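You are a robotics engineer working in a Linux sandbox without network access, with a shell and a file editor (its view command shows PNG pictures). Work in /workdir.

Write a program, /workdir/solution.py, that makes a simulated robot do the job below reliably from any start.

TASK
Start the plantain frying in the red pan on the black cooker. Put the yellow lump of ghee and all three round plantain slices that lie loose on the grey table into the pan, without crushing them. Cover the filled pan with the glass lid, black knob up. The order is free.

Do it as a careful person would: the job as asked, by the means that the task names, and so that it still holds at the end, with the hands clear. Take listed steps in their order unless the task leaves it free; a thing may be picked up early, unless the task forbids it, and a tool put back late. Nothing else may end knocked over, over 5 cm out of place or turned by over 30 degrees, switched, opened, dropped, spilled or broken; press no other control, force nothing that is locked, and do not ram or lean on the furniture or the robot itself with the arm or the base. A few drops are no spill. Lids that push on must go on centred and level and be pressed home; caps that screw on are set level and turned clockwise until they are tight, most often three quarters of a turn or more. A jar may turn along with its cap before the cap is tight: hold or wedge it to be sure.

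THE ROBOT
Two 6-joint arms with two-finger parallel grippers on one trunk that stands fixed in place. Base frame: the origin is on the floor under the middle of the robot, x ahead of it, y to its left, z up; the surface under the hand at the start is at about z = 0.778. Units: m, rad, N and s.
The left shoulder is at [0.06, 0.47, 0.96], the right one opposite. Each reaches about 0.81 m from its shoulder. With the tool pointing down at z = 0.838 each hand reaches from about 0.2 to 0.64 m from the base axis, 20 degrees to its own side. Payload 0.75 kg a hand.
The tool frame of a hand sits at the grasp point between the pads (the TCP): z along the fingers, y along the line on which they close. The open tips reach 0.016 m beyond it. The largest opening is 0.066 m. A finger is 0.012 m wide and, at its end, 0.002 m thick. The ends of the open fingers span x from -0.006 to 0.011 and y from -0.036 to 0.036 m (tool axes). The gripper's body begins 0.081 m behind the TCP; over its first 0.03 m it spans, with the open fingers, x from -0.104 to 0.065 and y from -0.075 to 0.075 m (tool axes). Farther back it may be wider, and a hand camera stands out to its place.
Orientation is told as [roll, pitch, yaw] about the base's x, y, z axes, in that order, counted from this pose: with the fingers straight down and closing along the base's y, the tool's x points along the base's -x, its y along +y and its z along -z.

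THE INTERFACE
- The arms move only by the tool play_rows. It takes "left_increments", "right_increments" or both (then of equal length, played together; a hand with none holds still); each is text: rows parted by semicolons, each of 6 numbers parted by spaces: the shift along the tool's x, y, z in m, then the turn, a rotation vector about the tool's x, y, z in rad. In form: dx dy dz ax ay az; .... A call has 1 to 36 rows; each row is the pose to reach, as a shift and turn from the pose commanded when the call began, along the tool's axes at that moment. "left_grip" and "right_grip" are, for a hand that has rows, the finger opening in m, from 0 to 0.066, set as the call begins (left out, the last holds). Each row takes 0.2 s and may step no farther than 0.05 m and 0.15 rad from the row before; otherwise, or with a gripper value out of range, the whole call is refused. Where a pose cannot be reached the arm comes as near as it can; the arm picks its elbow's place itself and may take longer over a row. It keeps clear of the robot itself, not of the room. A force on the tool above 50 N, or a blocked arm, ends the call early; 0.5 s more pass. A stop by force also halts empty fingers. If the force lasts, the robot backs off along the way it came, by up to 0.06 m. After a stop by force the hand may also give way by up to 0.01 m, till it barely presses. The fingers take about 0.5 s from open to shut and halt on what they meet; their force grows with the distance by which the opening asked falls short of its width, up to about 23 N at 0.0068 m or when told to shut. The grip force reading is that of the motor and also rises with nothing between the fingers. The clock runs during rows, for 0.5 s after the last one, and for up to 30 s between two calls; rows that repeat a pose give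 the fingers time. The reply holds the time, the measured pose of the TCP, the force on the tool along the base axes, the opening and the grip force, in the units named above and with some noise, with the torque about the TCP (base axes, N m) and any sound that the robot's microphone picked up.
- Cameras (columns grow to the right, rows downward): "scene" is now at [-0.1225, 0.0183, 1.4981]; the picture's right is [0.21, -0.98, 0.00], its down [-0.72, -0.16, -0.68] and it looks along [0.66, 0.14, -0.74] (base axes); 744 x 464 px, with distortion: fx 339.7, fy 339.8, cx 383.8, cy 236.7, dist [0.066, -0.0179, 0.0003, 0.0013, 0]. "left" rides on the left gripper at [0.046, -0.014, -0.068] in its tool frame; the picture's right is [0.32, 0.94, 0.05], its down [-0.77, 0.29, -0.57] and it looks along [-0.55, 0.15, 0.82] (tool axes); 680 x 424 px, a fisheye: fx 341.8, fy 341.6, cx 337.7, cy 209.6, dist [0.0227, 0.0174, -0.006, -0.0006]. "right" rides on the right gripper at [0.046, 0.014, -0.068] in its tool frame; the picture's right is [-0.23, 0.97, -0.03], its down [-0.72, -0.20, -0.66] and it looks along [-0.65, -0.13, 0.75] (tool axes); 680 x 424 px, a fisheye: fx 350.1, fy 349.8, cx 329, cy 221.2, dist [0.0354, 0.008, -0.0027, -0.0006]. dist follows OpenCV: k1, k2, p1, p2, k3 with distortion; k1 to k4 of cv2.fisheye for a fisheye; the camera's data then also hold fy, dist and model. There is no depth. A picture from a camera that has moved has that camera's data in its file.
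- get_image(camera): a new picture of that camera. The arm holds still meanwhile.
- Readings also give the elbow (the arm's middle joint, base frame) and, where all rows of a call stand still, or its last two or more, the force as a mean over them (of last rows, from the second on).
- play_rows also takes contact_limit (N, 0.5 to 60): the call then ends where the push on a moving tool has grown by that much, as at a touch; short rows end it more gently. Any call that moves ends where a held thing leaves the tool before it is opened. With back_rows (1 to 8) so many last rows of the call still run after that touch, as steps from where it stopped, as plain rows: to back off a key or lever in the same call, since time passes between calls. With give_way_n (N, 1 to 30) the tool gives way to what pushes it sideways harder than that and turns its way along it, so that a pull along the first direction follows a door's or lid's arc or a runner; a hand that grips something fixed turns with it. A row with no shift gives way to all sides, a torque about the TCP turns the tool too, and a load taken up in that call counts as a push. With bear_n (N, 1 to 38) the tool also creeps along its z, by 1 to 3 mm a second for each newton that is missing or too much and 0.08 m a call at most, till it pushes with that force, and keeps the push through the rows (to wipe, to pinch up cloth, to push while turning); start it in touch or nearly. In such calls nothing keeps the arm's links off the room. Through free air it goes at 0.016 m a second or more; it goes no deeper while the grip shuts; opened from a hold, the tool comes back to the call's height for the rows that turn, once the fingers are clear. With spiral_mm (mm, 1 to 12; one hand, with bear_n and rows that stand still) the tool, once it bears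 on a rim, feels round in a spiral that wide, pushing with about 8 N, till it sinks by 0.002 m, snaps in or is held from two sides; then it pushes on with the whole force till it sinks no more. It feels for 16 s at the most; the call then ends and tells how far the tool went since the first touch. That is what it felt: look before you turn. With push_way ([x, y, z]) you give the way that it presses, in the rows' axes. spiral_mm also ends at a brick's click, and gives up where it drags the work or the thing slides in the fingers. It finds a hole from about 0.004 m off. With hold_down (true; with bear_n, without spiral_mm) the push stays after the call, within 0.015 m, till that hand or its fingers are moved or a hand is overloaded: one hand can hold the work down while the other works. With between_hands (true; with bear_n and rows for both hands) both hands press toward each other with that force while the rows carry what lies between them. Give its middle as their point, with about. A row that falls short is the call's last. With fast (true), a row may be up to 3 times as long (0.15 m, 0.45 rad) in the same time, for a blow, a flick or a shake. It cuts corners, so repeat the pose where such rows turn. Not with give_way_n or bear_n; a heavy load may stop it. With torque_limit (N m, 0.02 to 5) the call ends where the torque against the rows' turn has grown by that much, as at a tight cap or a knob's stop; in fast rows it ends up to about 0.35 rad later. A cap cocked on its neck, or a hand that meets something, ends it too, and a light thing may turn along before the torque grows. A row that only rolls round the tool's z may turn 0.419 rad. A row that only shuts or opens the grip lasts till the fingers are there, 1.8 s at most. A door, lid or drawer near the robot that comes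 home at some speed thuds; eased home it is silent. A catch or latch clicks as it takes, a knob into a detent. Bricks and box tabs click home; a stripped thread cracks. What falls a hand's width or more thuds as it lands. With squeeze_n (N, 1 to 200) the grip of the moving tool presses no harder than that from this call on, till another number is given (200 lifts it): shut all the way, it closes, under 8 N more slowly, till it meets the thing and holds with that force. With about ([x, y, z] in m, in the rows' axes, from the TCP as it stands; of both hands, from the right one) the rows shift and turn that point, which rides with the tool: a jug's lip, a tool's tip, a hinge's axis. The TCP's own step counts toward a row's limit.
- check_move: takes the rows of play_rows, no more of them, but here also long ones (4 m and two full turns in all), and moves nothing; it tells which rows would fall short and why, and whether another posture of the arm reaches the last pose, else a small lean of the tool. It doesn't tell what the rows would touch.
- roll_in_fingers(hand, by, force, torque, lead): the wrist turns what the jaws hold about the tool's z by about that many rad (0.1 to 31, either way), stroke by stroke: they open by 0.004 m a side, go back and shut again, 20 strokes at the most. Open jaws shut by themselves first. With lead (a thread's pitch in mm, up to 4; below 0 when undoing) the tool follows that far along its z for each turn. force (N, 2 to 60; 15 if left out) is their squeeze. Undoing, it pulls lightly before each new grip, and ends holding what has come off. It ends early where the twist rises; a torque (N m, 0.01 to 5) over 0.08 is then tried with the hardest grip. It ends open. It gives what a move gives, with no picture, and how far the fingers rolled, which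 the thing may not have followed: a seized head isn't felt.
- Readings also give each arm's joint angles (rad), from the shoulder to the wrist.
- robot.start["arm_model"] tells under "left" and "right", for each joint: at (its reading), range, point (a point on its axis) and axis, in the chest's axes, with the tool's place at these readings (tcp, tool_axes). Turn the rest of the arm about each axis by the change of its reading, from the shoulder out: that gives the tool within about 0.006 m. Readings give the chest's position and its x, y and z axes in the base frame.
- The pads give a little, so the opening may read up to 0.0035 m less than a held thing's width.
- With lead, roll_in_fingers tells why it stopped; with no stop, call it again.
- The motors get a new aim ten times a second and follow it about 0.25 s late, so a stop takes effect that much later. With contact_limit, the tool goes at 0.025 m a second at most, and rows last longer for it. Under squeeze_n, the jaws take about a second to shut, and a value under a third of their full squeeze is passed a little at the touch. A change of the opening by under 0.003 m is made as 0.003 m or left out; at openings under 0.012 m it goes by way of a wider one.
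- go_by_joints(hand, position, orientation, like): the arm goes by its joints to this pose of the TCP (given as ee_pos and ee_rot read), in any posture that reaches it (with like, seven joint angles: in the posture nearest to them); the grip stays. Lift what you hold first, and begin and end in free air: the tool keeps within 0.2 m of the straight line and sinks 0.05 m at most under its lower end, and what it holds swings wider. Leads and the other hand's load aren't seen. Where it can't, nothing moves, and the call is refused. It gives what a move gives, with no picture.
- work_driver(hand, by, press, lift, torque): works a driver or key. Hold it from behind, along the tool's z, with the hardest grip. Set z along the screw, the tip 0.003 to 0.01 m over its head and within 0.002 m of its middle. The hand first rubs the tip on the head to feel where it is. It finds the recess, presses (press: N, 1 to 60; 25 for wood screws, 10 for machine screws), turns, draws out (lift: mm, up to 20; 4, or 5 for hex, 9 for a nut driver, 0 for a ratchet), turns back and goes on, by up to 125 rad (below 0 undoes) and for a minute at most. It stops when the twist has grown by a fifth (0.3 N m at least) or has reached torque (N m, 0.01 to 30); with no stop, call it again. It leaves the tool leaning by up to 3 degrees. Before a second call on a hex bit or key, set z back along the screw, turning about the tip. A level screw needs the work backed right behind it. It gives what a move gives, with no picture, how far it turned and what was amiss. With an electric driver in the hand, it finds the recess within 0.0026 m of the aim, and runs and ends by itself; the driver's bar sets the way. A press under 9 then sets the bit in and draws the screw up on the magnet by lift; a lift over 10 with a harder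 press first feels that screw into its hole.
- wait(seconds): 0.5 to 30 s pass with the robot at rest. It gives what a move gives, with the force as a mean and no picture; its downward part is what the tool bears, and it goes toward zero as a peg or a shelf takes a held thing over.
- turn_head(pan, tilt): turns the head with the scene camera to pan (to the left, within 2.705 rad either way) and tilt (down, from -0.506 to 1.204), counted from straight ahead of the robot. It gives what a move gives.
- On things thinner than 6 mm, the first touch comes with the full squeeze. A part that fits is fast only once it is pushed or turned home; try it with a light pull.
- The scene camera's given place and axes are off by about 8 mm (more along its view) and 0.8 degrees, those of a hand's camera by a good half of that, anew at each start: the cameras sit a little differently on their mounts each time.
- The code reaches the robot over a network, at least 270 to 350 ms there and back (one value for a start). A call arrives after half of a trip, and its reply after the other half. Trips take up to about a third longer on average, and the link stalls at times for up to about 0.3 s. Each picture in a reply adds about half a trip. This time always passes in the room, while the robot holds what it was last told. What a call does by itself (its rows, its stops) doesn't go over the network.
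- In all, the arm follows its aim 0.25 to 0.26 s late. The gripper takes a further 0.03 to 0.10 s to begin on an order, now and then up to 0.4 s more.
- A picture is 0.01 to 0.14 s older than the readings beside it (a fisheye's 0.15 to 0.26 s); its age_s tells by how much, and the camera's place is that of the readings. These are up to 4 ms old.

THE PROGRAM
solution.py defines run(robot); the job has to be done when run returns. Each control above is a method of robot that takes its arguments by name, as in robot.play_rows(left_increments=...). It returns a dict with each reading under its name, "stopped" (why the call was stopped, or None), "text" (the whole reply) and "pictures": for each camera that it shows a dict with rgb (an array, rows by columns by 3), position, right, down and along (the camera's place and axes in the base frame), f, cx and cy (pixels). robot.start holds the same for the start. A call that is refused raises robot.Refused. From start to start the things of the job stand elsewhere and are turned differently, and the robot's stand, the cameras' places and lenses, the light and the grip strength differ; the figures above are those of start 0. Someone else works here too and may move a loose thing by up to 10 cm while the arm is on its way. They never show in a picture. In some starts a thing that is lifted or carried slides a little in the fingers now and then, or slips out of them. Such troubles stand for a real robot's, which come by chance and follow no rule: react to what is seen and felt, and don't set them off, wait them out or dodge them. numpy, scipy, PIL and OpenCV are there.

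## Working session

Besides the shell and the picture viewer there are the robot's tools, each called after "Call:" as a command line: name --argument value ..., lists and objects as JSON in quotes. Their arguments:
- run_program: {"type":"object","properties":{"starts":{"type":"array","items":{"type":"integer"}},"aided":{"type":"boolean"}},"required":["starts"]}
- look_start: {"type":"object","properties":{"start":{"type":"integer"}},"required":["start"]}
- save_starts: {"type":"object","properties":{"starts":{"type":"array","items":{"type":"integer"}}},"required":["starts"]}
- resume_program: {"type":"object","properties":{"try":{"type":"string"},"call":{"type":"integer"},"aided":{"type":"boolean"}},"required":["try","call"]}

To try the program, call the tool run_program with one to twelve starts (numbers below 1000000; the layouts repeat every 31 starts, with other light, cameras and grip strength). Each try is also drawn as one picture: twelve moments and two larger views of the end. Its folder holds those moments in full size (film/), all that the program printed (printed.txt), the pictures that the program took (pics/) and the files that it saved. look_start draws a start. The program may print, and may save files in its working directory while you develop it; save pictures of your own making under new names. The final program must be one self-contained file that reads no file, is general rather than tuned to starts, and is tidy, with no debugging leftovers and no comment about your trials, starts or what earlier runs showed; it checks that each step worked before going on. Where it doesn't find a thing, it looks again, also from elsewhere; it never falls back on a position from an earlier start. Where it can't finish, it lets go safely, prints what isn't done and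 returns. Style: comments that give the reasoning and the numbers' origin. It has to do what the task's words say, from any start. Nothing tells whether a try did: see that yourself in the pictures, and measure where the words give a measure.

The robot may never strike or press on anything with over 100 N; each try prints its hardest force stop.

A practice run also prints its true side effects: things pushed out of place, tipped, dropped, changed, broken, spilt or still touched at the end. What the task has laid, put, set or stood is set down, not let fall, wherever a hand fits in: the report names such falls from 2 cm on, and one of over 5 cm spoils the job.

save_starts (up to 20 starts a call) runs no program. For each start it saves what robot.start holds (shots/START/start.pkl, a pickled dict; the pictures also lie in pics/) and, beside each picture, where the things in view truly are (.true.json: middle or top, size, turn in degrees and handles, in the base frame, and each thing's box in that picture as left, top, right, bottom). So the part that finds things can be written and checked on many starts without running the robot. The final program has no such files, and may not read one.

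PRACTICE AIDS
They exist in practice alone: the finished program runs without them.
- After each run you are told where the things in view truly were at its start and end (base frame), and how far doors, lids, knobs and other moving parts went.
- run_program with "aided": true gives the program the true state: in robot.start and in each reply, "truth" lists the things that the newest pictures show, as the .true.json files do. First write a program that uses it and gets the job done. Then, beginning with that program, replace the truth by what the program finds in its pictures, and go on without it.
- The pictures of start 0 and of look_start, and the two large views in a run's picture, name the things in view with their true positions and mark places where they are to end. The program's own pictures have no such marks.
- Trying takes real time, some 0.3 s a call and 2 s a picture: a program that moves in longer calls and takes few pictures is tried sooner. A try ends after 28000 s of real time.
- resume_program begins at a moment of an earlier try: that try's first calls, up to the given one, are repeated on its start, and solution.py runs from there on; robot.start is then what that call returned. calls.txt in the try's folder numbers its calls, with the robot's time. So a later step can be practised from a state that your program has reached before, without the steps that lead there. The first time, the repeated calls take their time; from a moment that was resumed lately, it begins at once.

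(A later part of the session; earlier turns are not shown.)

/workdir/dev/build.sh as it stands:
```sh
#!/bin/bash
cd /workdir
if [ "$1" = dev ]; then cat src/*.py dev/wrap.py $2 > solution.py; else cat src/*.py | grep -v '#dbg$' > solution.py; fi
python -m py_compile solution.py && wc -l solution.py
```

```bash
cd /workdir && sed -n 330,660p src/50_job.py; cat dev/wrap.py; cat dev/ed.py
```

```text
        # The ghee yields even to the lightest force, and a slice does so in time. So the opening
        # stops the fingers too: 3.5 mm for the pads' give, and 2 mm a side to nip the food.
        # Ghee that lies lengthwise between them is too thin at its ends to be held there.
        nipped = (min(width, food.shape.short + 0.001) if self.is_ghee(food) else width) - 0.0075
        # Tips that still drag on the table get more force, yet less than the 7 N that dent food.
        for squeeze in (1.8, 3.2, 4.5, 4.5):
            arm.grip(nipped, squeeze)
            print('  gripped',arm.tip-self.aim(food, offset),'opening',arm.opening,'b %.1f'%arm.bearing) #dbg
            if arm.opening < nipped + 0.0065:
                break
            arm.swing_up(0.003, 0.1)
        self.look('right') #dbg

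    def drag(self, food, axes, offset):
        """Lay a fingertip on a piece that can't be taken where it lies, and draw it out from
        behind the cooker or nearer."""
        world, arm = self.map, self.right
        self.hover(food, axes, offset)
        arm.descend(self.aim(food, offset), 0.0 if self.is_ghee(food) else 0.006)
        world.food = []
        tip=arm.tip;print('  drawn from',arm.tip-self.aim(food, offset),'b %.1f'%arm.bearing);self.look('right') #dbg
        if world.beside_cooker(world.spot(food)) < 0.1:
            arm.nudge(0.06 * heading(arm.azimuth(arm.tip) - np.pi / 2), 0.15)
            print('  drawn',arm.tip-tip,'b %.1f'%arm.bearing);self.look('right') #dbg
            return
        for _ in range(4):
            # On the way in, the shoulder has to rise, and the piece would bear all its friction.
            # The motor takes most of that over, at about 1 N m for each 4 mm of command.
            arm.swing_up(0.004 * (arm.bearing + 2.0))
            position, axes = arm.command
            arm.play(position - 0.01 * heading(arm.azimuth(position) + 0.5), axes, 0.15)
            print('  drawn',arm.tip-tip,'b %.1f'%arm.bearing) #dbg
        self.look('right') #dbg

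    def lift(self):
        """Raise the food slowly by a finger's breadth, and see that it has come along."""
        arm, floor = self.right, self.map.level(self.held.support)
        for _ in range(3):
            # A nipped slice pushes back with 2 N. One that doesn't is narrower than it looked.
            if not self.is_ghee(self.held) and self.reading["right_grasp_force"] < 1.4:
                arm.grip(arm.opening - 0.004, 2.2)
            if arm.tip[2] < floor + 0.018:
                arm.swing_up(0.03, 0.2)
        if not self.sees_in_hand(self.held):
            self.held = arm.rest = None
            arm.grip(OPEN, 200)
            raise Trouble("the fingers missed a piece of food")

    def plan_laying(self, grasp, seat):
        """A free spot in the pan where the hand can keep the piece nearly level."""
        world, arm = self.map, self.right
        middle = flat(world.where(world.pan)) + world.level("pan") * UP
        spots = np.concatenate([circle(middle, [0.022, 0.044])[::10].reshape(-1, 3), [middle]])
        index, swing, lean = combinations(range(len(spots)), np.arange(-0.6, 0.7, 0.2),
                                          np.arange(0.0, 0.92, 0.05))
        axes, spots = attitude(arm.azimuth(middle) + swing, lean), spots[index]
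        tilt = np.arccos(np.minimum((axes @ grasp[2])[:, 2], 1))
        # Piece and fingertips stay just clear of the floor: pressed on it, they would drag the pan.
        tips = spots + (FOOD_MIDDLE + 0.005 + FOOD_RADIUS * np.sin(tilt))[:, None] * UP
        tips += axes @ (TIP - seat)
        tips[:, 2] = np.maximum(tips[:, 2], middle[2] + 0.008)
        # Spots on the near side are used first: later the hand would have to pass over them.
        costs = (2 * tilt + 0.5 * abs(swing) + 6 * (spots - middle) @ heading(arm.azimuth(middle))
                 - 20 * np.linalg.norm(spots - middle, axis=1))
        for offset in world.filling:
            gaps = np.linalg.norm((spots - middle - offset)[:, :2], axis=1)
            costs += 30 * np.maximum(1 - gaps / (2 * FOOD_RADIUS + 0.016), 0) ** 2
        best = self.easiest(arm, tips, axes, costs, min(arm.opening + 0.016, OPEN), middle[2])
        print('  lay at',spots[best]-middle,'swing %.2f lean %.2f tilt %.2f'%(swing[best],lean[best],tilt[best])) #dbg
        return tips[best], axes[best]

    def lay(self):
        world, arm, food = self.map, self.right, self.held
        if arm.tip[2] < world.level(food.support) + 0.04:
            self.lift()
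        self.rise(arm, 0.6)
        pan = None
        while pan != world.pan:                 # once more if the pan was moved meanwhile
            pan = world.pan
            tip, axes = self.plan_laying(food.grasp, food.seat)
            arm.move(flat(tip) + (self.high(arm) - 0.02) * UP, axes, 0.6)
            world.note_pan(self.look("scene"), 0.006)
            world.solve()
        arrived = self.sees_in_hand(food)
        # Even fingers that look empty open low over the pan, since ghee can cling to one.
        arm.move(tip + self.OVER * UP, axes, 0.6)
        if arrived:
            arm.descend(tip)
        print('  release at',arm.tip-tip,'b %.1f'%arm.bearing) #dbg
        laid, filled = self.laid, len(world.filling)
        self.held = arm.rest = None
        self.lost += 1                          # till it is seen in the pan
        arm.grip(arm.opening + 0.016, 200)
        self.rise(arm)
        self.look_into_pan()
        if self.laid == laid and not (arrived and len(world.filling) > filled):
            raise Trouble("a piece of food has slipped away")
        self.laid, self.lost = laid + 1, self.lost - 1

    def melt_off(self, side):
        """Rest the ghee that hangs from a finger on the hot pan's floor till it comes away."""
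        arm = self.right
        tip, axes = self.plan_laying(arm.pose()[1], TIP + [0.0, side * OPEN / 2, 0.005])
        self.travel(arm, tip + self.OVER * UP, axes, 0.6)
        arm.descend(tip)
        self.reading = self.robot.wait(seconds=30)

    def fetch_next(self):
        world = self.map

        def order(food):
            # The hand's camera passes low over the places of nearer pieces, so those go first.
            # The ghee goes last: as it melts, foam and steam hide what is in the pan.
            return self.is_ghee(food), apart(world.where(food.landmark), self.right.shoulder)

        obstacle = Trouble("no more food is seen")
        for food in sorted(world.food, key=order):
            for plan, act in ((self.plan_grasp, self.pick), (self.plan_drag, self.drag)):
                try:
                    axes, offset = plan(food)
                except Trouble as trouble:
                    obstacle = trouble
                else:
                    return act(food, axes, offset)
        self.patience -= 3                      # more looks are unlikely to change this
        raise obstacle

    def fill_pan(self):
        """Put the food in. If patience runs out, the map holds what is still seen outside."""
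        bumped = False
        while self.missing():
            try:
                if bumped:
                    bumped = False
                    self.back_off()
                if self.held:
                    self.lay()
                    continue
                if not self.map.food:
                    self.patience -= 1
                    self.survey_food()
                if self.patience <= 0 or not self.missing():
                    return
                self.fetch_next()
            except Trouble as trouble:
                bumped = isinstance(trouble, Bump)
                self.patience -= 4 if bumped else 1
                if self.patience < -4:
                    raise
                print(f"Looking again: {trouble}.")
                if not self.held:
                    self.map.food = []

    # The lid.

    def survey_lid(self):
        """Map the lid's knob; gives the way from it to the cord, if that lies on the lid."""
        world, arm = self.map, self.left
        scene = self.look("scene")
        world.note_pan(scene, 0.006)
        view = self.look_at(arm, world.where(world.pan), 0.27)      # ties this arm to the pan
        world.note_pan(view, 0.05)
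        world.solve()
        middle = np.array([0.45, 0.3, world.table + KNOB_HEIGHT])   # of the table's left half
        hints = [knob for knob, _ in find_knobs(scene, middle, 0.42)
                 if apart(knob, arm.shoulder) < 0.75]
        world.knob = None
        for hint in sorted(hints, key=lambda knob: -knob[1]) + [middle, middle + [0, 0.2, 0]]:
            if world.note_knob(self.look_at(arm, hint, 0.25), hint, 0.0):
                world.note_knob(scene, world.where(world.knob), 0.05)
                return world.cord_side(scene)
        raise Trouble("the lid was not found")

    def plan_over_pan(self):
        """The most upright tool axes that reach the knob of a seated lid."""
        world, arm = self.map, self.left
        knob, leans = world.where(world.pan) + KNOB_HEIGHT * UP, np.arange(0.0, 0.75, 0.03)
        axes = attitude(arm.azimuth(knob), leans)
        return axes[self.easiest(arm, knob + axes @ TIP, axes, leans, KNOB_WIDTH, world.table)]

    def plan_lid(self):
        """Tool axes at the knob and over the pan; both have one lean, to keep the lid level."""
        world, arm = self.map, self.left
        knob, over = world.where(world.knob), self.plan_over_pan()
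        lean, swings = np.arccos(min(-over[2, 2], 1)), np.arange(-1.6, 1.7, 0.1)
        axes = attitude(arm.azimuth(knob) + swings, lean)
        # The wrist keeps to the table's side of the knob, away from the wall on the left.
        outside = np.maximum((knob + axes @ arm.wrist)[:, 1] - max(knob[1], arm.shoulder[1]), 0)
        # A hand that reaches the knob with more lean, too, has reach to spare for the lift.
        spare = arm.reaches(knob, attitude(arm.azimuth(knob) + swings, lean + 0.15))
        costs = abs(swings) + 30 * outside + 9 * ~spare
        best = self.easiest(arm, knob + axes @ TIP, axes, costs, OPEN, world.table)
        print('  lid lean %.2f swing %.2f'%(lean,swings[best])) #dbg
        return axes[best], over

    def holds_lid(self):
        return 0.7 < self.left.opening / KNOB_WIDTH < 1.3

    def grip_knob(self, knob, axes):
        """Grip the knob from nearby; gives its place from the fingertips, in the tool's axes."""
        arm = self.left
        # The glass is 22 mm under the cap's middle; tips that touch it would drag the lid.
        goal = knob + axes @ [0.001, 0.0, 0.014 / -axes[2, 2]]
        arm.move(goal + self.OVER * UP, axes, 0.5)
        if arm.descend(goal) and (arm.tip - goal)[2] > 0.012:
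            raise Bump("something stops the hand above the knob")
        arm.grip(0.0, 200)
        print('  gripped knob',arm.tip-goal,arm.opening,'b %.1f'%arm.bearing);self.look('left') #dbg
        if not self.holds_lid():
            raise Trouble("the fingers missed the knob")
        tip, grasp = arm.rest = arm.pose()
        return (knob - tip) @ grasp * [1, 0, 1]

    def take_lid(self, wary):
        """Take the lid from the table; gives the tool's axes over the pan and the knob's seat."""
        world, arm = self.map, self.left
        cord = self.survey_lid()
        axes, over = self.plan_lid()
        knob = world.knob
        seen = any(world.note_knob(view, world.where(knob), 0.02)
                   for view in self.close_looks(arm, world.where(knob), axes))
        if not seen or world.knob != knob:
            raise Trouble("the lid is no longer where it was")
        report(self,'lid hover') #dbg
        seat = self.grip_knob(world.where(knob), axes)
        if wary and not cord.any():             # an unseen cord would come from the cooker
            cord = unit(flat(world.where(world.pan) - world.where(knob)))
        if cord.any():                          # lifted where it lies, the lid would take it along
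            tip, axes = arm.pose()
            arm.move(tip - 0.04 * cord + 0.035 * UP, axes, 0.3)
            print('  sidestep',arm.tip-tip) #dbg
        return over, seat

    def retake_lid(self):
        """Grip the lid on the pan. Black on black, the knob doesn't show; the band does."""
        world, arm = self.map, self.left
        knob = world.where(world.pan) + (KNOB_HEIGHT - 0.003) * UP
        knob += flat(world.lid_offset(self.look_twice()))
        over = self.plan_over_pan()
        self.travel(arm, knob + self.OVER * UP, over)
        self.grip_knob(knob, over)

    def bring_lid(self, over, seat):
        """Carry the lid over the pan and lower it till it touches the rim."""
        world, arm = self.map, self.left
        self.rise(arm, 0.4)
        scene, side = self.look_twice()
        world.note_pan(scene, 0.006)
        world.solve()
        world.place(side)
        rim = world.where(world.pan)
        world.rims = [find_band(view, rim, 0.03) for view in (scene, side)]
        goal = rim + KNOB_HEIGHT * UP - over @ seat
        self.travel(arm, goal + 0.06 * UP, over, 0.7)   # the laden arm sags by up to 4.5 cm
        views = self.look_twice()
        print('  wall',find_red(views[0], rim)-find_red(scene, rim)) #dbg
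        if apart(find_red(views[0], rim), find_red(scene, rim)) > 0.015:
            raise Trouble("the pan is no longer where it was")
        goal = flat(arm.tip - world.lid_offset(views, (arm.tip - goal)[2])) + goal[2] * UP
        if not self.holds_lid():
            raise Trouble("the lid has slipped away")
        if not arm.descend(goal, 0.025) or (arm.tip - goal)[2] > 0.022:
            raise Trouble("the lid doesn't meet the pan's rim")
        arm.rest = arm.pose()
        print('  lid touch',arm.tip-goal,'b %.1f'%arm.bearing) #dbg

    def seat_lid(self):
        """The lid's skirt drops into the pan only within 2 mm of its middle; elsewhere it rides
        on the rim, 3 mm higher. Shift it till it is seen where a seated lid is."""
        arm = self.left
        for _ in range(4):
            offset = self.map.lid_offset(self.look_twice())
            distance = np.linalg.norm(flat(offset))
            if distance < 0.004 and offset[2] < 0.001:
                return
            if distance < 0.006:                # the soft joints take up 1.5 mm of a slide
                arm.nudge(-(distance + 0.0015) * unit(flat(offset)) - 0.001 * UP)
            else:                               # one edge hangs inside and would drag the pan along
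                tip, axes = arm.pose()
                arm.move(tip + 0.045 * UP, axes, 0.2)
                print('  lifted',arm.tip-tip) #dbg
                arm.descend(tip - flat(offset), 0.02)

    def cover(self):
        """Put the lid on the pan; tells whether it is seen to sit there with the hand gone."""
        world, arm = self.map, self.left
        # The right hand watches across the head's line of sight, from out of the left one's way.
        world.note_pan(self.look_at(self.right, world.where(world.pan), 0.38, 0.45, 0.4), 0.05)
        on_pan = False
        for attempt in range(6):
            # A lid within 1 cm covers the pan; if it is over 5 mm off, one more try is worth it.
            tolerance = 0.01 if on_pan else 0.005
            try:
                if on_pan:
                    self.retake_lid()
                else:
                    self.bring_lid(*self.take_lid(wary=attempt > 0))
                self.seat_lid()
            except Trouble as trouble:
                print(f"Looking again: {trouble}.")
            taken, kept = arm.rest is not None, self.holds_lid()
            self.let_go(arm)
            on_pan = taken and apart(arm.tip, world.where(world.pan)) < 0.06
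            self.park(arm)
            if on_pan and kept:
                if np.linalg.norm(flat(world.lid_offset(self.look_twice()))) < tolerance:
                    return True
        return False

    def do(self):
        covered = False
        try:
            self.survey_cooker()
            self.fill_pan()
            # Food that is found nowhere has most likely fallen in unseen, so the lid goes on.
            covered = not (self.missing() and self.map.food) and self.cover()
            self.park(self.right)
        except (Trouble, self.robot.Refused) as trouble:
            print(f"Giving up: {trouble}.")
            for arm, step in itertools.product((self.left, self.right), (self.let_go, self.park)):
                with contextlib.suppress(Trouble, self.robot.Refused):
                    step(arm)
        if self.missing():
            print(f"Not done: {self.missing()} of the {PIECES} pieces were not seen in the pan.")
        if not covered:
            print("Not done: the pan is not covered.")


def run(robot):
    Job(robot).do()

# ---- development wrapper
import builtins,pickle,traceback
np.set_printoptions(precision=4,suppress=True,linewidth=220)
_F=open('trace.txt','w');_LOG=[];_T={};_N=[0]
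def trace(*a): builtins.print('      .',*a,file=_F,flush=True)
def print(*a):
    builtins.print(*a,file=_F,flush=True)
    if isinstance(a[0],str) and a[0][:1].isupper(): builtins.print(*a)
class _Robot:
    def __init__(s,r): s.r=r;s.start=r.start;s.Refused=r.Refused;_LOG.append(('start',{},r.start));s.tr(r.start)
    def tr(s,r):
        for t in r.get('truth') or []:
            k=t['name']
            if k=='plantain slice':
                near=[q for q in _T if q.startswith(k) and apart(_T[q]['centre'],t['centre'])<.02];k=near[0] if near else k+str(len(_T))
            _T[k]=t
    def __getattr__(s,n):
        def f(**k):
            r=getattr(s.r,n)(**k);_LOG.append((n,k,r));s.tr(r)
            if n=='get_image':_N[0]+=1;builtins.print('  [pic %d call %d %s]'%(_N[0],len(_LOG)-1,k['camera']),file=_F,flush=True)
            return r
        return f
def report(job,tag):
    K=job.map;o=[]
    if 'induction cooker' in _T:
        ck=_T['induction cooker'];z0=ck['foot_top_z'][0];yaw=np.radians(ck['yaw']);cor=np.array(ck['centre'])+.155*heading(yaw)+.1915*heading(yaw-np.pi/2)+[0,0,.03]
        r=lambda v:np.round(1000*np.array(v),1)
        o+=['table',r(K.table-z0),'corner',r(K.where(K.cooker)-cor),'pan',r(K.where(K.pan)-[*_T['red kadai pan']['centre'][:2],z0+.125])]
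        F=np.array([t['centre'] for k,t in _T.items() if k.startswith('plantain s') or k=='ghee lump'])
        for f in K.food:
            p=K.where(f.landmark);o+=[r(p-F[np.linalg.norm(F-p,axis=1).argmin()])]
        if K.knob is not None and 'glass pan lid' in _T: o+=['knob',r(K.where(K.knob)-_T['glass pan lid']['handles'][0])]
    print('  report',tag,*o)
def lidtruth():
    if 'glass pan lid' in _T:
        l,p=_T['glass pan lid'],_T['red kadai pan'];print('  lidtruth',np.array(l['centre'])-p['centre'],'tilt',l['tilt'],'foot',round(l['foot_top_z'][0]-p['foot_top_z'][0],4))
_run=run
def run(robot):
    try: _run(_Robot(robot))
    except Exception: print('Crash',traceback.format_exc())
    finally: pickle.dump(_LOG,open('log.pkl','wb'))
def sub(f,a,b):
    s=open(f).read(); assert s.count(a)==1,(f,s.count(a),a); open(f,'w').write(s.replace(a,b))
def between(f,a,b,new):
    s=open(f).read(); assert s.count(a)==1,(f,s.count(a),a); i=s.index(a); j=s.index(b,i) if b else len(s); open(f,'w').write(s[:i]+new+s[j:])
H,V,M,A,K,J=('/workdir/src/'+n+'.py' for n in '10_head 20_view 30_map 40_arm 45_kitchen 50_job'.split())
```

```bash
cd /workdir && dev/build.sh dev; cat dev/gr.sh dev/ld.sh
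```

```text
1733 solution.py
#!/bin/bash
# one line per grasp
for d in "$@"; do echo "== $d"; grep -v '^      \.' $d/trace.txt | grep 'plan swing\|  width\|touch\|drawn\|eased\|gripped\|holds\|Looking\|lid ring\|lidtruth\|filling\|MOVED' | python -c "
import sys,re
o=''
for l in sys.stdin:
    l=re.sub(r'-?0\.\d{3,4}(?=[ \]\n])|-?0\.(?= |\])',lambda m:'%.0f'%(1000*float(m.group())),l) if 'filling' not in l and 'lid ring' not in l else l
    l=' '.join(l.split()).replace('[ ','[').replace(' ]',']')
    if l.startswith('filling'): l='N%d'%(l.count('[')-1)
    for a,b in (('plan swing','\nsw'),(' roll 0.00',''),(' short 0 aside 0',''),('ghee False',''),('ghee True','GHEE'),('touch at','T'),('holds: share','h'),(' opening',' o'),('gripped knob','\nknob'),('gripped','G'),('eased','E'),('width','w'),('lid ring','R'),('lidtruth','=')): l=l.replace(a,b)
    o+=' '+l
print(o)"; done
#!/bin/bash
for d in "$@"; do echo -n "${d##*start}: "; grep -v '^      \.' $d/trace.txt | sed -n '/knobs/,$p' | grep 'knobs left\|cord\|sidestep\|lifted\|lid touch\|gripped\|Looking\|lid ring\|lidtruth\|MOVED\|wall\|lid lean' | python -c "
import sys,re
o='';last=''
for l in sys.stdin:
    if 'cord' not in l and 'lean' not in l: l=re.sub(r'-?0\.\d{2,4}\b|-?0\.(?=[ ,\]])',lambda m:'%.0f'%(1000*float(m.group())) if 'knobs' not in l else '%.1f'%(1000*float(m.group())),l)
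    l=' '.join(l.split()).replace('[ ','[').replace(' ]',']')
    for a,b in (('lid ring','R'),('lidtruth','='),('gripped knob','G'),('lid touch','T'),('np.float64',''),('array',''),('knobs left','K'),(' 0]',']'),(' -0]',']'),(' tilt ','t'),('(',''),(')','')): l=l.replace(a,b)
    l=re.sub(r' foot.*','',l)
    if l[0]=='=':
        if l==last: continue
        last=l
    o+=' '+l[:90]
print(o)"; done
```

```bash
cd /workdir && dev/build.sh dev && ls runs | tail -5
```

```text
1733 solution.py
027_start30
027_start65
027_start90
028_start26
028_start29
```

Call:
run_program --starts '[26,78,4,7,9,12]' --aided true

```text
start 26: the program ran to its end; ended at 311 s after 214 calls; force stops 0; side effects: none; picture: runs/029_start26/film.png
truly, at the start (base frame, m): ghee lump middle [0.647, -0.17, 0.789]; red kadai pan middle [0.396, 0.004, 0.886], turned 1.0 degrees; plantain slice middle [0.651, -0.25, 0.786]; plantain slice middle [0.631, -0.322, 0.787]; plantain slice middle [0.706, -0.206, 0.786]; glass pan lid middle [0.401, 0.372, 0.811], turned -39.0 degrees; lock key middle [0.323, -0.179, 0.84], slid to -0.0 (shut 0.0, open 0.001); timer key middle [0.348, -0.178, 0.84], slid to -0.0 (shut 0.0, open 0.001); down key middle [0.371, -0.177, 0.84], slid to -0.0 (shut 0.0, open 0.001); induction cooker middle [0.418, -0.02, 0.811], turned 2.0 degrees; up key middle [0.485, -0.173, 0.84], slid to -0.0 (shut 0.0, open 0.001); induction cooker cord middle [0.29, 0.449, 0.808]
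truly, at the end (base frame, m): red kadai pan middle [0.396, 0.004, 0.886], turned 2.0 degrees; glass pan lid middle [0.395, 0.004, 0.933], turned -31.0 degrees; induction cooker cord middle [0.29, 0.449, 0.808]; socket switch middle [0.364, 0.794, 0.971], turned to 8.0 degrees (shut -8.0, open 8.0); induction cooker plug middle [0.438, 0.795, 0.971], turned 2.0 degrees
truly, parts that move: lock key slides from 0 (shut) to 1 (open) mm: -0 at the start, -0 to -0 on the way, -0 at the end; timer key slides from 0 (shut) to 1 (open) mm: -0 at the start, -0 to -0 on the way, -0 at the end; down key slides from 0 (shut) to 1 (open) mm: -0 at the start, -0 to -0 on the way, -0 at the end; up key slides from 0 (shut) to 1 (open) mm: -0 at the start, -0 to -0 on the way, -0 at the end; socket switch turns from -8 (shut) to 8 (open) degrees: 8 at the start, 8 to 8 on the way, 8 at the end; menu key slides from 0 (shut) to 1 (open) mm: -0 at the start, -0 to -0 on the way, -0 at the end; power key slides from 0 (shut) to 1 (open) mm: -0 at the start, -0 to -0 on the way, -0 at the end
Looking again: the right arm halted: stopped in row 4 (right hand): the held thing left the tool; the commanded pose is now the measured one.

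start 78: the program ran to its end; ended at 400 s after 256 calls; force stops 0; side effects: none; picture: runs/029_start78/film.png
truly, at the start (base frame, m): ghee lump middle [0.656, -0.071, 0.782]; red kadai pan middle [0.427, 0.022, 0.879], turned -144.0 degrees; plantain slice middle [0.665, -0.15, 0.778]; plantain slice middle [0.65, -0.223, 0.78]; plantain slice middle [0.717, -0.103, 0.778]; glass pan lid middle [0.435, 0.533, 0.804], turned 174.0 degrees; lock key middle [0.334, -0.099, 0.832], slid to -0.0 (shut 0.0, open 0.001); timer key middle [0.358, -0.097, 0.832], slid to -0.0 (shut 0.0, open 0.001); down key middle [0.381, -0.094, 0.832], slid to -0.0 (shut 0.0, open 0.001); induction cooker middle [0.419, 0.066, 0.803], turned 6.0 degrees
truly, at the end (base frame, m): red kadai pan middle [0.43, 0.021, 0.879], turned -145.0 degrees; glass pan lid middle [0.429, 0.023, 0.925], turned 71.0 degrees; induction cooker cord middle [0.436, 0.524, 0.799]
truly, parts that move: lock key slides from 0 (shut) to 1 (open) mm: -0 at the start, -0 to -0 on the way, -0 at the end; timer key slides from 0 (shut) to 1 (open) mm: -0 at the start, -0 to -0 on the way, -0 at the end; down key slides from 0 (shut) to 1 (open) mm: -0 at the start, -0 to -0 on the way, -0 at the end; up key slides from 0 (shut) to 1 (open) mm: -0 at the start, -0 to -0 on the way, -0 at the end; menu key slides from 0 (shut) to 1 (open) mm: -0 at the start, -0 to -0 on the way, -0 at the end; power key slides from 0 (shut) to 1 (open) mm: -0 at the start, -0 to -0 on the way, -0 at the end; socket switch turns from -8 (shut) to 8 (open) degrees: 8 at the start, 8 to 8 on the way, 8 at the end; kitchen scale tare button slides from 0 (shut) to 2 (open) mm: -0 at the start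, -0 to -0 on the way, -0 at the end

start 4: the program ran to its end; ended at 334 s after 207 calls; force stops 0; side effects: none; picture: runs/029_start4/film.png
truly, at the start (base frame, m): ghee lump middle [0.648, -0.18, 0.785]; red kadai pan middle [0.404, 0.034, 0.882], turned 96.0 degrees; plantain slice middle [0.651, -0.26, 0.781]; plantain slice middle [0.63, -0.331, 0.783]; plantain slice middle [0.706, -0.217, 0.781]; glass pan lid middle [0.427, 0.484, 0.806], turned 172.0 degrees; lock key middle [0.324, -0.184, 0.835], slid to -0.0 (shut 0.0, open 0.001); timer key middle [0.349, -0.184, 0.835], slid to -0.0 (shut 0.0, open 0.001); down key middle [0.372, -0.183, 0.835], slid to -0.0 (shut 0.0, open 0.001); induction cooker middle [0.421, -0.026, 0.806], turned 1.0 degrees; menu key middle [0.51, -0.18, 0.835], slid to -0.0 (shut 0.0, open 0.001)
truly, at the end (base frame, m): red kadai pan middle [0.404, 0.034, 0.882], turned 97.0 degrees; glass pan lid middle [0.403, 0.033, 0.928], turned 97.0 degrees; induction cooker cord middle [0.432, 0.439, 0.802]; socket switch middle [0.379, 0.789, 0.966], turned to 8.0 degrees (shut -8.0, open 8.0); induction cooker plug middle [0.453, 0.789, 0.966], turned 1.0 degrees
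truly, parts that move: lock key slides from 0 (shut) to 1 (open) mm: -0 at the start, -0 to -0 on the way, -0 at the end; timer key slides from 0 (shut) to 1 (open) mm: -0 at the start, -0 to -0 on the way, -0 at the end; down key slides from 0 (shut) to 1 (open) mm: -0 at the start, -0 to -0 on the way, -0 at the end; menu key slides from 0 (shut) to 1 (open) mm: -0 at the start, -0 to -0 on the way, -0 at the end; socket switch turns from -8 (shut) to 8 (open) degrees: 8 at the start, 8 to 8 on the way, 8 at the end; up key slides from 0 (shut) to 1 (open) mm: -0 at the start, -0 to -0 on the way, -0 at the end; power key slides from 0 (shut) to 1 (open) mm: -0 at the start, -0 to -0 on the way, -0 at the end; kitchen scale tare button slides from 0 (shut) to 2 (open) mm: -0 at the start, -0 to -0 on the way, -0 at the end

start 7: the program ran to its end; ended at 316 s after 209 calls; force stops 0; side effects: none; picture: runs/029_start7/film.png
truly, at the start (base frame, m): ghee lump middle [0.616, -0.198, 0.783]; red kadai pan middle [0.419, -0.061, 0.88], turned -124.0 degrees; plantain slice middle [0.611, -0.278, 0.78]; plantain slice middle [0.583, -0.347, 0.781]; plantain slice middle [0.67, -0.24, 0.78]; glass pan lid middle [0.418, 0.404, 0.805], turned -139.0 degrees; lock key middle [0.293, -0.171, 0.834], slid to -0.0 (shut 0.0, open 0.001); timer key middle [0.318, -0.173, 0.834], slid to -0.0 (shut 0.0, open 0.001); down key middle [0.341, -0.174, 0.834], slid to -0.0 (shut 0.0, open 0.001); up key middle [0.455, -0.183, 0.834], slid to -0.0 (shut 0.0, open 0.001); menu key middle [0.479, -0.184, 0.834], slid to -0.0 (shut 0.0, open 0.001); induction cooker middle [0.405, -0.023, 0.805], turned -4.0 degrees; power key middle [0.505,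 -0.186, 0.834], slid to -0.0 (shut 0.0, open 0.001)
truly, at the end (base frame, m): red kadai pan middle [0.426, -0.067, 0.88], turned -118.0 degrees; glass pan lid middle [0.419, -0.063, 0.93], turned 118.0 degrees; induction cooker cord middle [0.457, 0.436, 0.801]; socket switch middle [0.443, 0.792, 0.965], turned to 8.0 degrees (shut -8.0, open 8.0)
truly, parts that move: lock key slides from 0 (shut) to 1 (open) mm: -0 at the start, -0 to -0 on the way, -0 at the end; timer key slides from 0 (shut) to 1 (open) mm: -0 at the start, -0 to -0 on the way, -0 at the end; down key slides from 0 (shut) to 1 (open) mm: -0 at the start, -0 to -0 on the way, -0 at the end; up key slides from 0 (shut) to 1 (open) mm: -0 at the start, -0 to -0 on the way, -0 at the end; menu key slides from 0 (shut) to 1 (open) mm: -0 at the start, -0 to -0 on the way, -0 at the end; power key slides from 0 (shut) to 1 (open) mm: -0 at the start, -0 to -0 on the way, -0 at the end; socket switch turns from -8 (shut) to 8 (open) degrees: 8 at the start, 8 to 8 on the way, 8 at the end

start 9: the program ran to its end; ended at 341 s after 210 calls; force stops 0; side effects: none; picture: runs/029_start9/film.png
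truly, at the start (base frame, m): ghee lump middle [0.636, -0.147, 0.787]; red kadai pan middle [0.426, 0.046, 0.884], turned 83.0 degrees; plantain slice middle [0.638, -0.226, 0.783]; plantain slice middle [0.617, -0.298, 0.785]; plantain slice middle [0.694, -0.184, 0.783]; glass pan lid middle [0.422, 0.528, 0.809], turned -99.0 degrees; lock key middle [0.312, -0.149, 0.837], slid to -0.0 (shut 0.0, open 0.001); timer key middle [0.337, -0.149, 0.837], slid to -0.0 (shut 0.0, open 0.001); down key middle [0.36, -0.148, 0.837], slid to -0.0 (shut 0.0, open 0.001); induction cooker middle [0.41, 0.009, 0.808], turned 1.0 degrees; up key middle [0.474, -0.146, 0.837], slid to -0.0 (shut 0.0, open 0.001); menu key middle [0.498, -0.145, 0.837], slid to -0.0 (shut 0.0, open 0.001); power key middle [0.524, -0.145, 0.837], slid to -0.0 (shut 0.0, open 0.001); induction cooker cord middle [0.426, 0.476, 0.804]
truly, at the end (base frame, m): red kadai pan middle [0.428, 0.045, 0.884], turned 83.0 degrees; glass pan lid middle [0.429, 0.045, 0.93], turned 174.0 degrees; induction cooker cord middle [0.425, 0.477, 0.804]
truly, parts that move: lock key slides from 0 (shut) to 1 (open) mm: -0 at the start, -0 to -0 on the way, -0 at the end; timer key slides from 0 (shut) to 1 (open) mm: -0 at the start, -0 to -0 on the way, -0 at the end; down key slides from 0 (shut) to 1 (open) mm: -0 at the start, -0 to -0 on the way, -0 at the end; up key slides from 0 (shut) to 1 (open) mm: -0 at the start, -0 to -0 on the way, -0 at the end; menu key slides from 0 (shut) to 1 (open) mm: -0 at the start, -0 to -0 on the way, -0 at the end; power key slides from 0 (shut) to 1 (open) mm: -0 at the start, -0 to -0 on the way, -0 at the end; socket switch turns from -8 (shut) to 8 (open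) degrees: 8 at the start, 8 to 8 on the way, 8 at the end

start 12: the program ran to its end; ended at 387 s after 240 calls; force stops 0; side effects: none; picture: runs/029_start12/film.png
truly, at the start (base frame, m): ghee lump middle [0.649, -0.175, 0.785]; red kadai pan middle [0.407, -0.015, 0.882], turned 97.0 degrees; plantain slice middle [0.653, -0.255, 0.782]; plantain slice middle [0.634, -0.327, 0.783]; plantain slice middle [0.708, -0.21, 0.782]; glass pan lid middle [0.473, 0.448, 0.807], turned -6.0 degrees; lock key middle [0.325, -0.186, 0.836], slid to -0.0 (shut 0.0, open 0.001); timer key middle [0.35, -0.185, 0.836], slid to -0.0 (shut 0.0, open 0.001); down key middle [0.373, -0.184, 0.836], slid to -0.0 (shut 0.0, open 0.001); up key middle [0.487, -0.179, 0.836], slid to -0.0 (shut 0.0, open 0.001); menu key middle [0.511, -0.178, 0.836], slid to -0.0 (shut 0.0, open 0.001); induction cooker middle [0.419, -0.026, 0.806], turned 3.0 degrees; power key middle [0.537, -0.177, 0.836], slid to -0.0 (shut 0.0, open 0.001)
truly, at the end (base frame, m): red kadai pan middle [0.408, -0.016, 0.882], turned 98.0 degrees; glass pan lid middle [0.41, -0.016, 0.929], turned -103.0 degrees; socket switch middle [0.359, 0.787, 0.966], turned to 8.0 degrees (shut -8.0, open 8.0); induction cooker cord middle [0.468, 0.428, 0.805]; induction cooker plug middle [0.433, 0.789, 0.966], turned 3.0 degrees; lock key middle [0.325, -0.186, 0.836], slid to -0.0 (shut 0.0, open 0.001); timer key middle [0.35, -0.185, 0.836], slid to -0.0 (shut 0.0, open 0.001)
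truly, parts that move: lock key slides from 0 (shut) to 1 (open) mm: -0 at the start, -0 to -0 on the way, -0 at the end; timer key slides from 0 (shut) to 1 (open) mm: -0 at the start, -0 to -0 on the way, -0 at the end; down key slides from 0 (shut) to 1 (open) mm: -0 at the start, -0 to -0 on the way, -0 at the end; up key slides from 0 (shut) to 1 (open) mm: -0 at the start, -0 to -0 on the way, -0 at the end; menu key slides from 0 (shut) to 1 (open) mm: -0 at the start, -0 to -0 on the way, -0 at the end; power key slides from 0 (shut) to 1 (open) mm: -0 at the start, -0 to -0 on the way, -0 at the end; socket switch turns from -8 (shut) to 8 (open) degrees: 8 at the start, 8 to 8 on the way, 8 at the end; kitchen scale tare button slides from 0 (shut) to 2 (open) mm: -0 at the start, -0 to -0 on the way, -0 at the end
Looking again: the right arm halted: stopped in row 5 (right hand): the held thing left the tool; the commanded pose is now the measured one.
Looking again: the fingers missed a piece of food.
```

```bash
cd /workdir; dev/ld.sh runs/029_start{26,78,4,7,9,12}; grep -n 'lid touch' runs/029_start7/trace.txt; sed -n '/wall/,$p' runs/029_start7/trace.txt | cut -c1-210
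```

```text
26:  K [[-4.1, 1.5, 0.0], 41.4] cord [-0.0528 -0.0532 0.] lid lean 0.48 swing -0.80 K [[-7.0 , -1.4, 0.1], 41.1] G [1 1 -1] 38 b 1.7 wall [-0 1] R [2 5 38] = [2 5 94]t4 T [-0 -1 -5] b 3.7 R [2 -1 2] = [0 -3 49]t2 R [1 -1 1] = [-1 -2 50]t1 R [0 -0 1] = [-1 -2 49]t1 R [-1 0 1] = [-2 -1 48]t1 R [-1 1] = [-1 0 47]t0
78:  K [[-6.0 , -2.2, -0.0], 40.3] cord [1.8016 -2.48 0.] lid lean 0.45 swing 0.70 K [[-3.4, -9.4, 0.1], 40.0] G [-1 2 -1] 39 b 1.7 sidestep [-29 29 17] wall [0 0] R [-3 -3 38] = [-2 -3 85]t2 T [3 -2 -3] b 3.4 R [6 -2 -1] = [2 0 47]t1 R [2 1 -2] = [-1 2 46]t0 R [2 1 -1]
4:  K [[-2.4, -7.5, 0.0], 40.2] cord [9.4161 -3.5281 0.] lid lean 0.33 swing 0.40 K [[-1.2, 0.8, -0.1], 42.2] G [1 1 -1] 39 b 1.7 sidestep [-43 13 18] wall [0 0] R [-5 2 43] = [-6 3 88]t3 T [5 1 -4] b 3.6 R [4 0] = [3 1 47]t2 R [3 1] = [3 1 48]t2 R [0 -1 -2] = [-1 -1 46]t0
7:  K [[-1.2, -3.0 , 0.2], 40.6] cord [3.7008 -1.8086 0.] lid lean 0.72 swing 1.00 K [[1.9, -6.4, 0.1], 43.1] G [0 -0 -2] 38 b 1.7 sidestep [-40 20 22] wall [-0 1] R [-4 2 49] = [-4 3 99]t6 T [-0 -2 4] b 3.4 R [-2 -2 10] = [-2 3 59]t6 R [4 1 10] = [-1 9 58]t6 R [4 4 9] = [-1 11 57]t5 R [-2 1 3] = [-7 6 52]t4 R [-2 -1 2] = [-7 4 50]t2
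9:  K [[-4.5, -2.6, 0.0], 41.1] cord [1.8618 -0.9465 0.] lid lean 0.36 swing 0.50 K [[-0.2, -2.7, -0.1], 42.1] G [-1 1 -1] 39 b 2.0 sidestep [-42 15 19] wall [1 -2] R [-3 -1 40] = [-2 0 85]t2 T [1 -2 -7] b 3.5 R [3 -2 -1] = [1 0 46]t0 R [3 -2 -1]
12:  K [[-0.6, -12.6, 0.2], 41.7] cord [1.3373 -1.6063 0.] lid lean 0.54 swing 0.80 K [[10.0 , -0.0 , -0.8], 43.9] G [-1 1 1] 40 b 1.8 sidestep [-33 31 10] wall [-3 1] R [-3 1 41] = [-2 1 87]t2 T [2 -1 -4] b 4.2 R [3 -0] = [2 0 48]t1 R [3 -1 -1] = [2 0 47]t0
303:  lid touch [-0.0002 -0.0023  0.0043] b 3.4
  wall [-0.0002  0.0007  0.    ]
  lid ring [-0.0041  0.002   0.0489]
  lidtruth [-0.004  0.003  0.099] tilt 6 foot 0.097
      . 285.8 l 2 cmd [ 0.4251 -0.0654  0.9853] err [ -1.7   2.8 -16.1] [1.5 0.9 0.1] b 0.5 w 0.0374 32.4 q [0.979, 0.646, 0.0, 1.037, -0.026, 0.824, 0.017] None
      . 286.9 l 1 cmd [ 0.427  -0.0652  0.9755] err [ -3.8   2.6 -16.8] [ 1.9  1.1 -0.4] b 0.6 w 0.0374 32.2 q [0.977, 0.663, 0.0, 1.037, -0.023, 0.827, 0.009] None
      . 288.0 l 1 cmd [ 0.4292 -0.065   0.972 ] err [ -6.    1.7 -13.4] [ 1.7  1.  -0.8] b 2.8 w 0.0374 31.9 q [0.977, 0.663, 0.0, 1.037, -0.017, 0.822, 0.003] None
      . 289.1 l 1 cmd [ 0.4313 -0.0641  0.9686] err [ -7.2   0.9 -10.6] [ 1.7  0.6 -1. ] b 3.1 w 0.0374 32.5 q [0.977, 0.667, 0.0, 1.035, -0.024, 0.82, 0.003] None
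      . 290.1 l 1 cmd [ 0.4326 -0.0634  0.9655] err [-7.6 -1.2 -8.4] [ 1.2  0.2 -1.3] b 3.4 w 0.0374 32.4 q [0.977, 0.668, 0.0, 1.033, -0.024, 0.812, 0.002] None
  lid touch [-0.0002 -0.0023  0.0043] b 3.4
  [pic 48 call 190 scene]
  [pic 49 call 191 right]
  lid ring [-0.0015 -0.0022  0.0103]
  lidtruth [-0.002  0.003  0.059] tilt 6 foot 0.056
      . 292.4 l 1 cmd [ 0.4349 -0.0601  0.9646] err [-9.8 -4.3 -7.9] [ 0.8 -0.  -1.7] b 2.8 w 0.0374 32.3 q [0.977, 0.67, 0.0, 1.033, -0.023, 0.813, 0.0] None
  [pic 50 call 193 scene]
  [pic 51 call 194 right]
  lid ring [0.004  0.0014 0.0105]
  lidtruth [-0.001  0.009  0.058] tilt 6 foot 0.056
      . 294.9 l 1 cmd [ 0.4296 -0.062   0.9636] err [ 1.2  3.  -8.1] [ 1.5 -0.6 -0.9] b 2.2 w 0.0374 31.6 q [0.969, 0.672, 0.0, 1.028, -0.037, 0.827, -0.002] None
  [pic 52 call 196 scene]
  [pic 53 call 197 right]
  lid ring [0.0042 0.0041 0.0093]
  lidtruth [-0.001  0.011  0.057] tilt 5 foot 0.056
      . 297.4 l 1 cmd [ 0.4243 -0.067   0.9626] err [  0.7   3.9 -11.6] [ 1.8  0.1 -0.4] b 1.3 w 0.0375 32.6 q [0.979, 0.681, 0.0, 1.028, -0.037, 0.827, 0.009] None
  [pic 54 call 199 scene]
  [pic 55 call 200 right]
  lid ring [-0.0023  0.0007  0.0032]
  lidtruth [-0.007  0.006  0.052] tilt 4 foot 0.056
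      . 299.9 l 1 cmd [ 0.428  -0.0679  0.9615] err [ -2.8   2.9 -11.6] [ 1.9  0.5 -0.6] b 2.4 w 0.0374 32.3 q [0.979, 0.682, 0.0, 1.03, -0.03, 0.817, 0.009] None
      . 301.9 l 1 cmd [ 0.428  -0.0679  0.9615] err [ -2.9   2.3 -11.7] [ 1.7  0.4 -0.7] b 0.1 w 0.066 0.1 q [0.979, 0.684, 0.0, 1.03, -0.028, 0.812, 0.005] None
      . 304.0 l 6 cmd [ 0.4244 -0.0626  1.0512] err [  0.1  -1.3 -38.6] [ 3.1  1.9 -0.3] b -4.5 w 0.066 0.1 q [0.977, 0.585, 0.0, 1.037, -0.024, 0.801, 0.012] None
      . 308.7 l 19 cmd [0.3074 0.4446 1.2137] err [ 4.5 -1.5 -7.9] [ 0.1  1.5 -0.3] b -2.1 w 0.066 0.0 q [0.131, -0.265, 0.0, 1.349, -0.033, 2.011, 0.127] None
  [pic 56 call 206 scene]
  [pic 57 call 207 right]
  lid ring [-0.0024 -0.0008  0.0023]
  lidtruth [-0.007  0.004  0.05 ] tilt 2 foot 0.057
      . 314.9 r 15 cmd [ 0.3112 -0.4419  1.2163] err [ 5.2  2.6 -8.5] [-0.1  1.9  0.4] b -2.0 w 0.066 0.1 q [0.143, -0.257, 0.0, 1.335, -0.033, 2.0, 0.042] None
```

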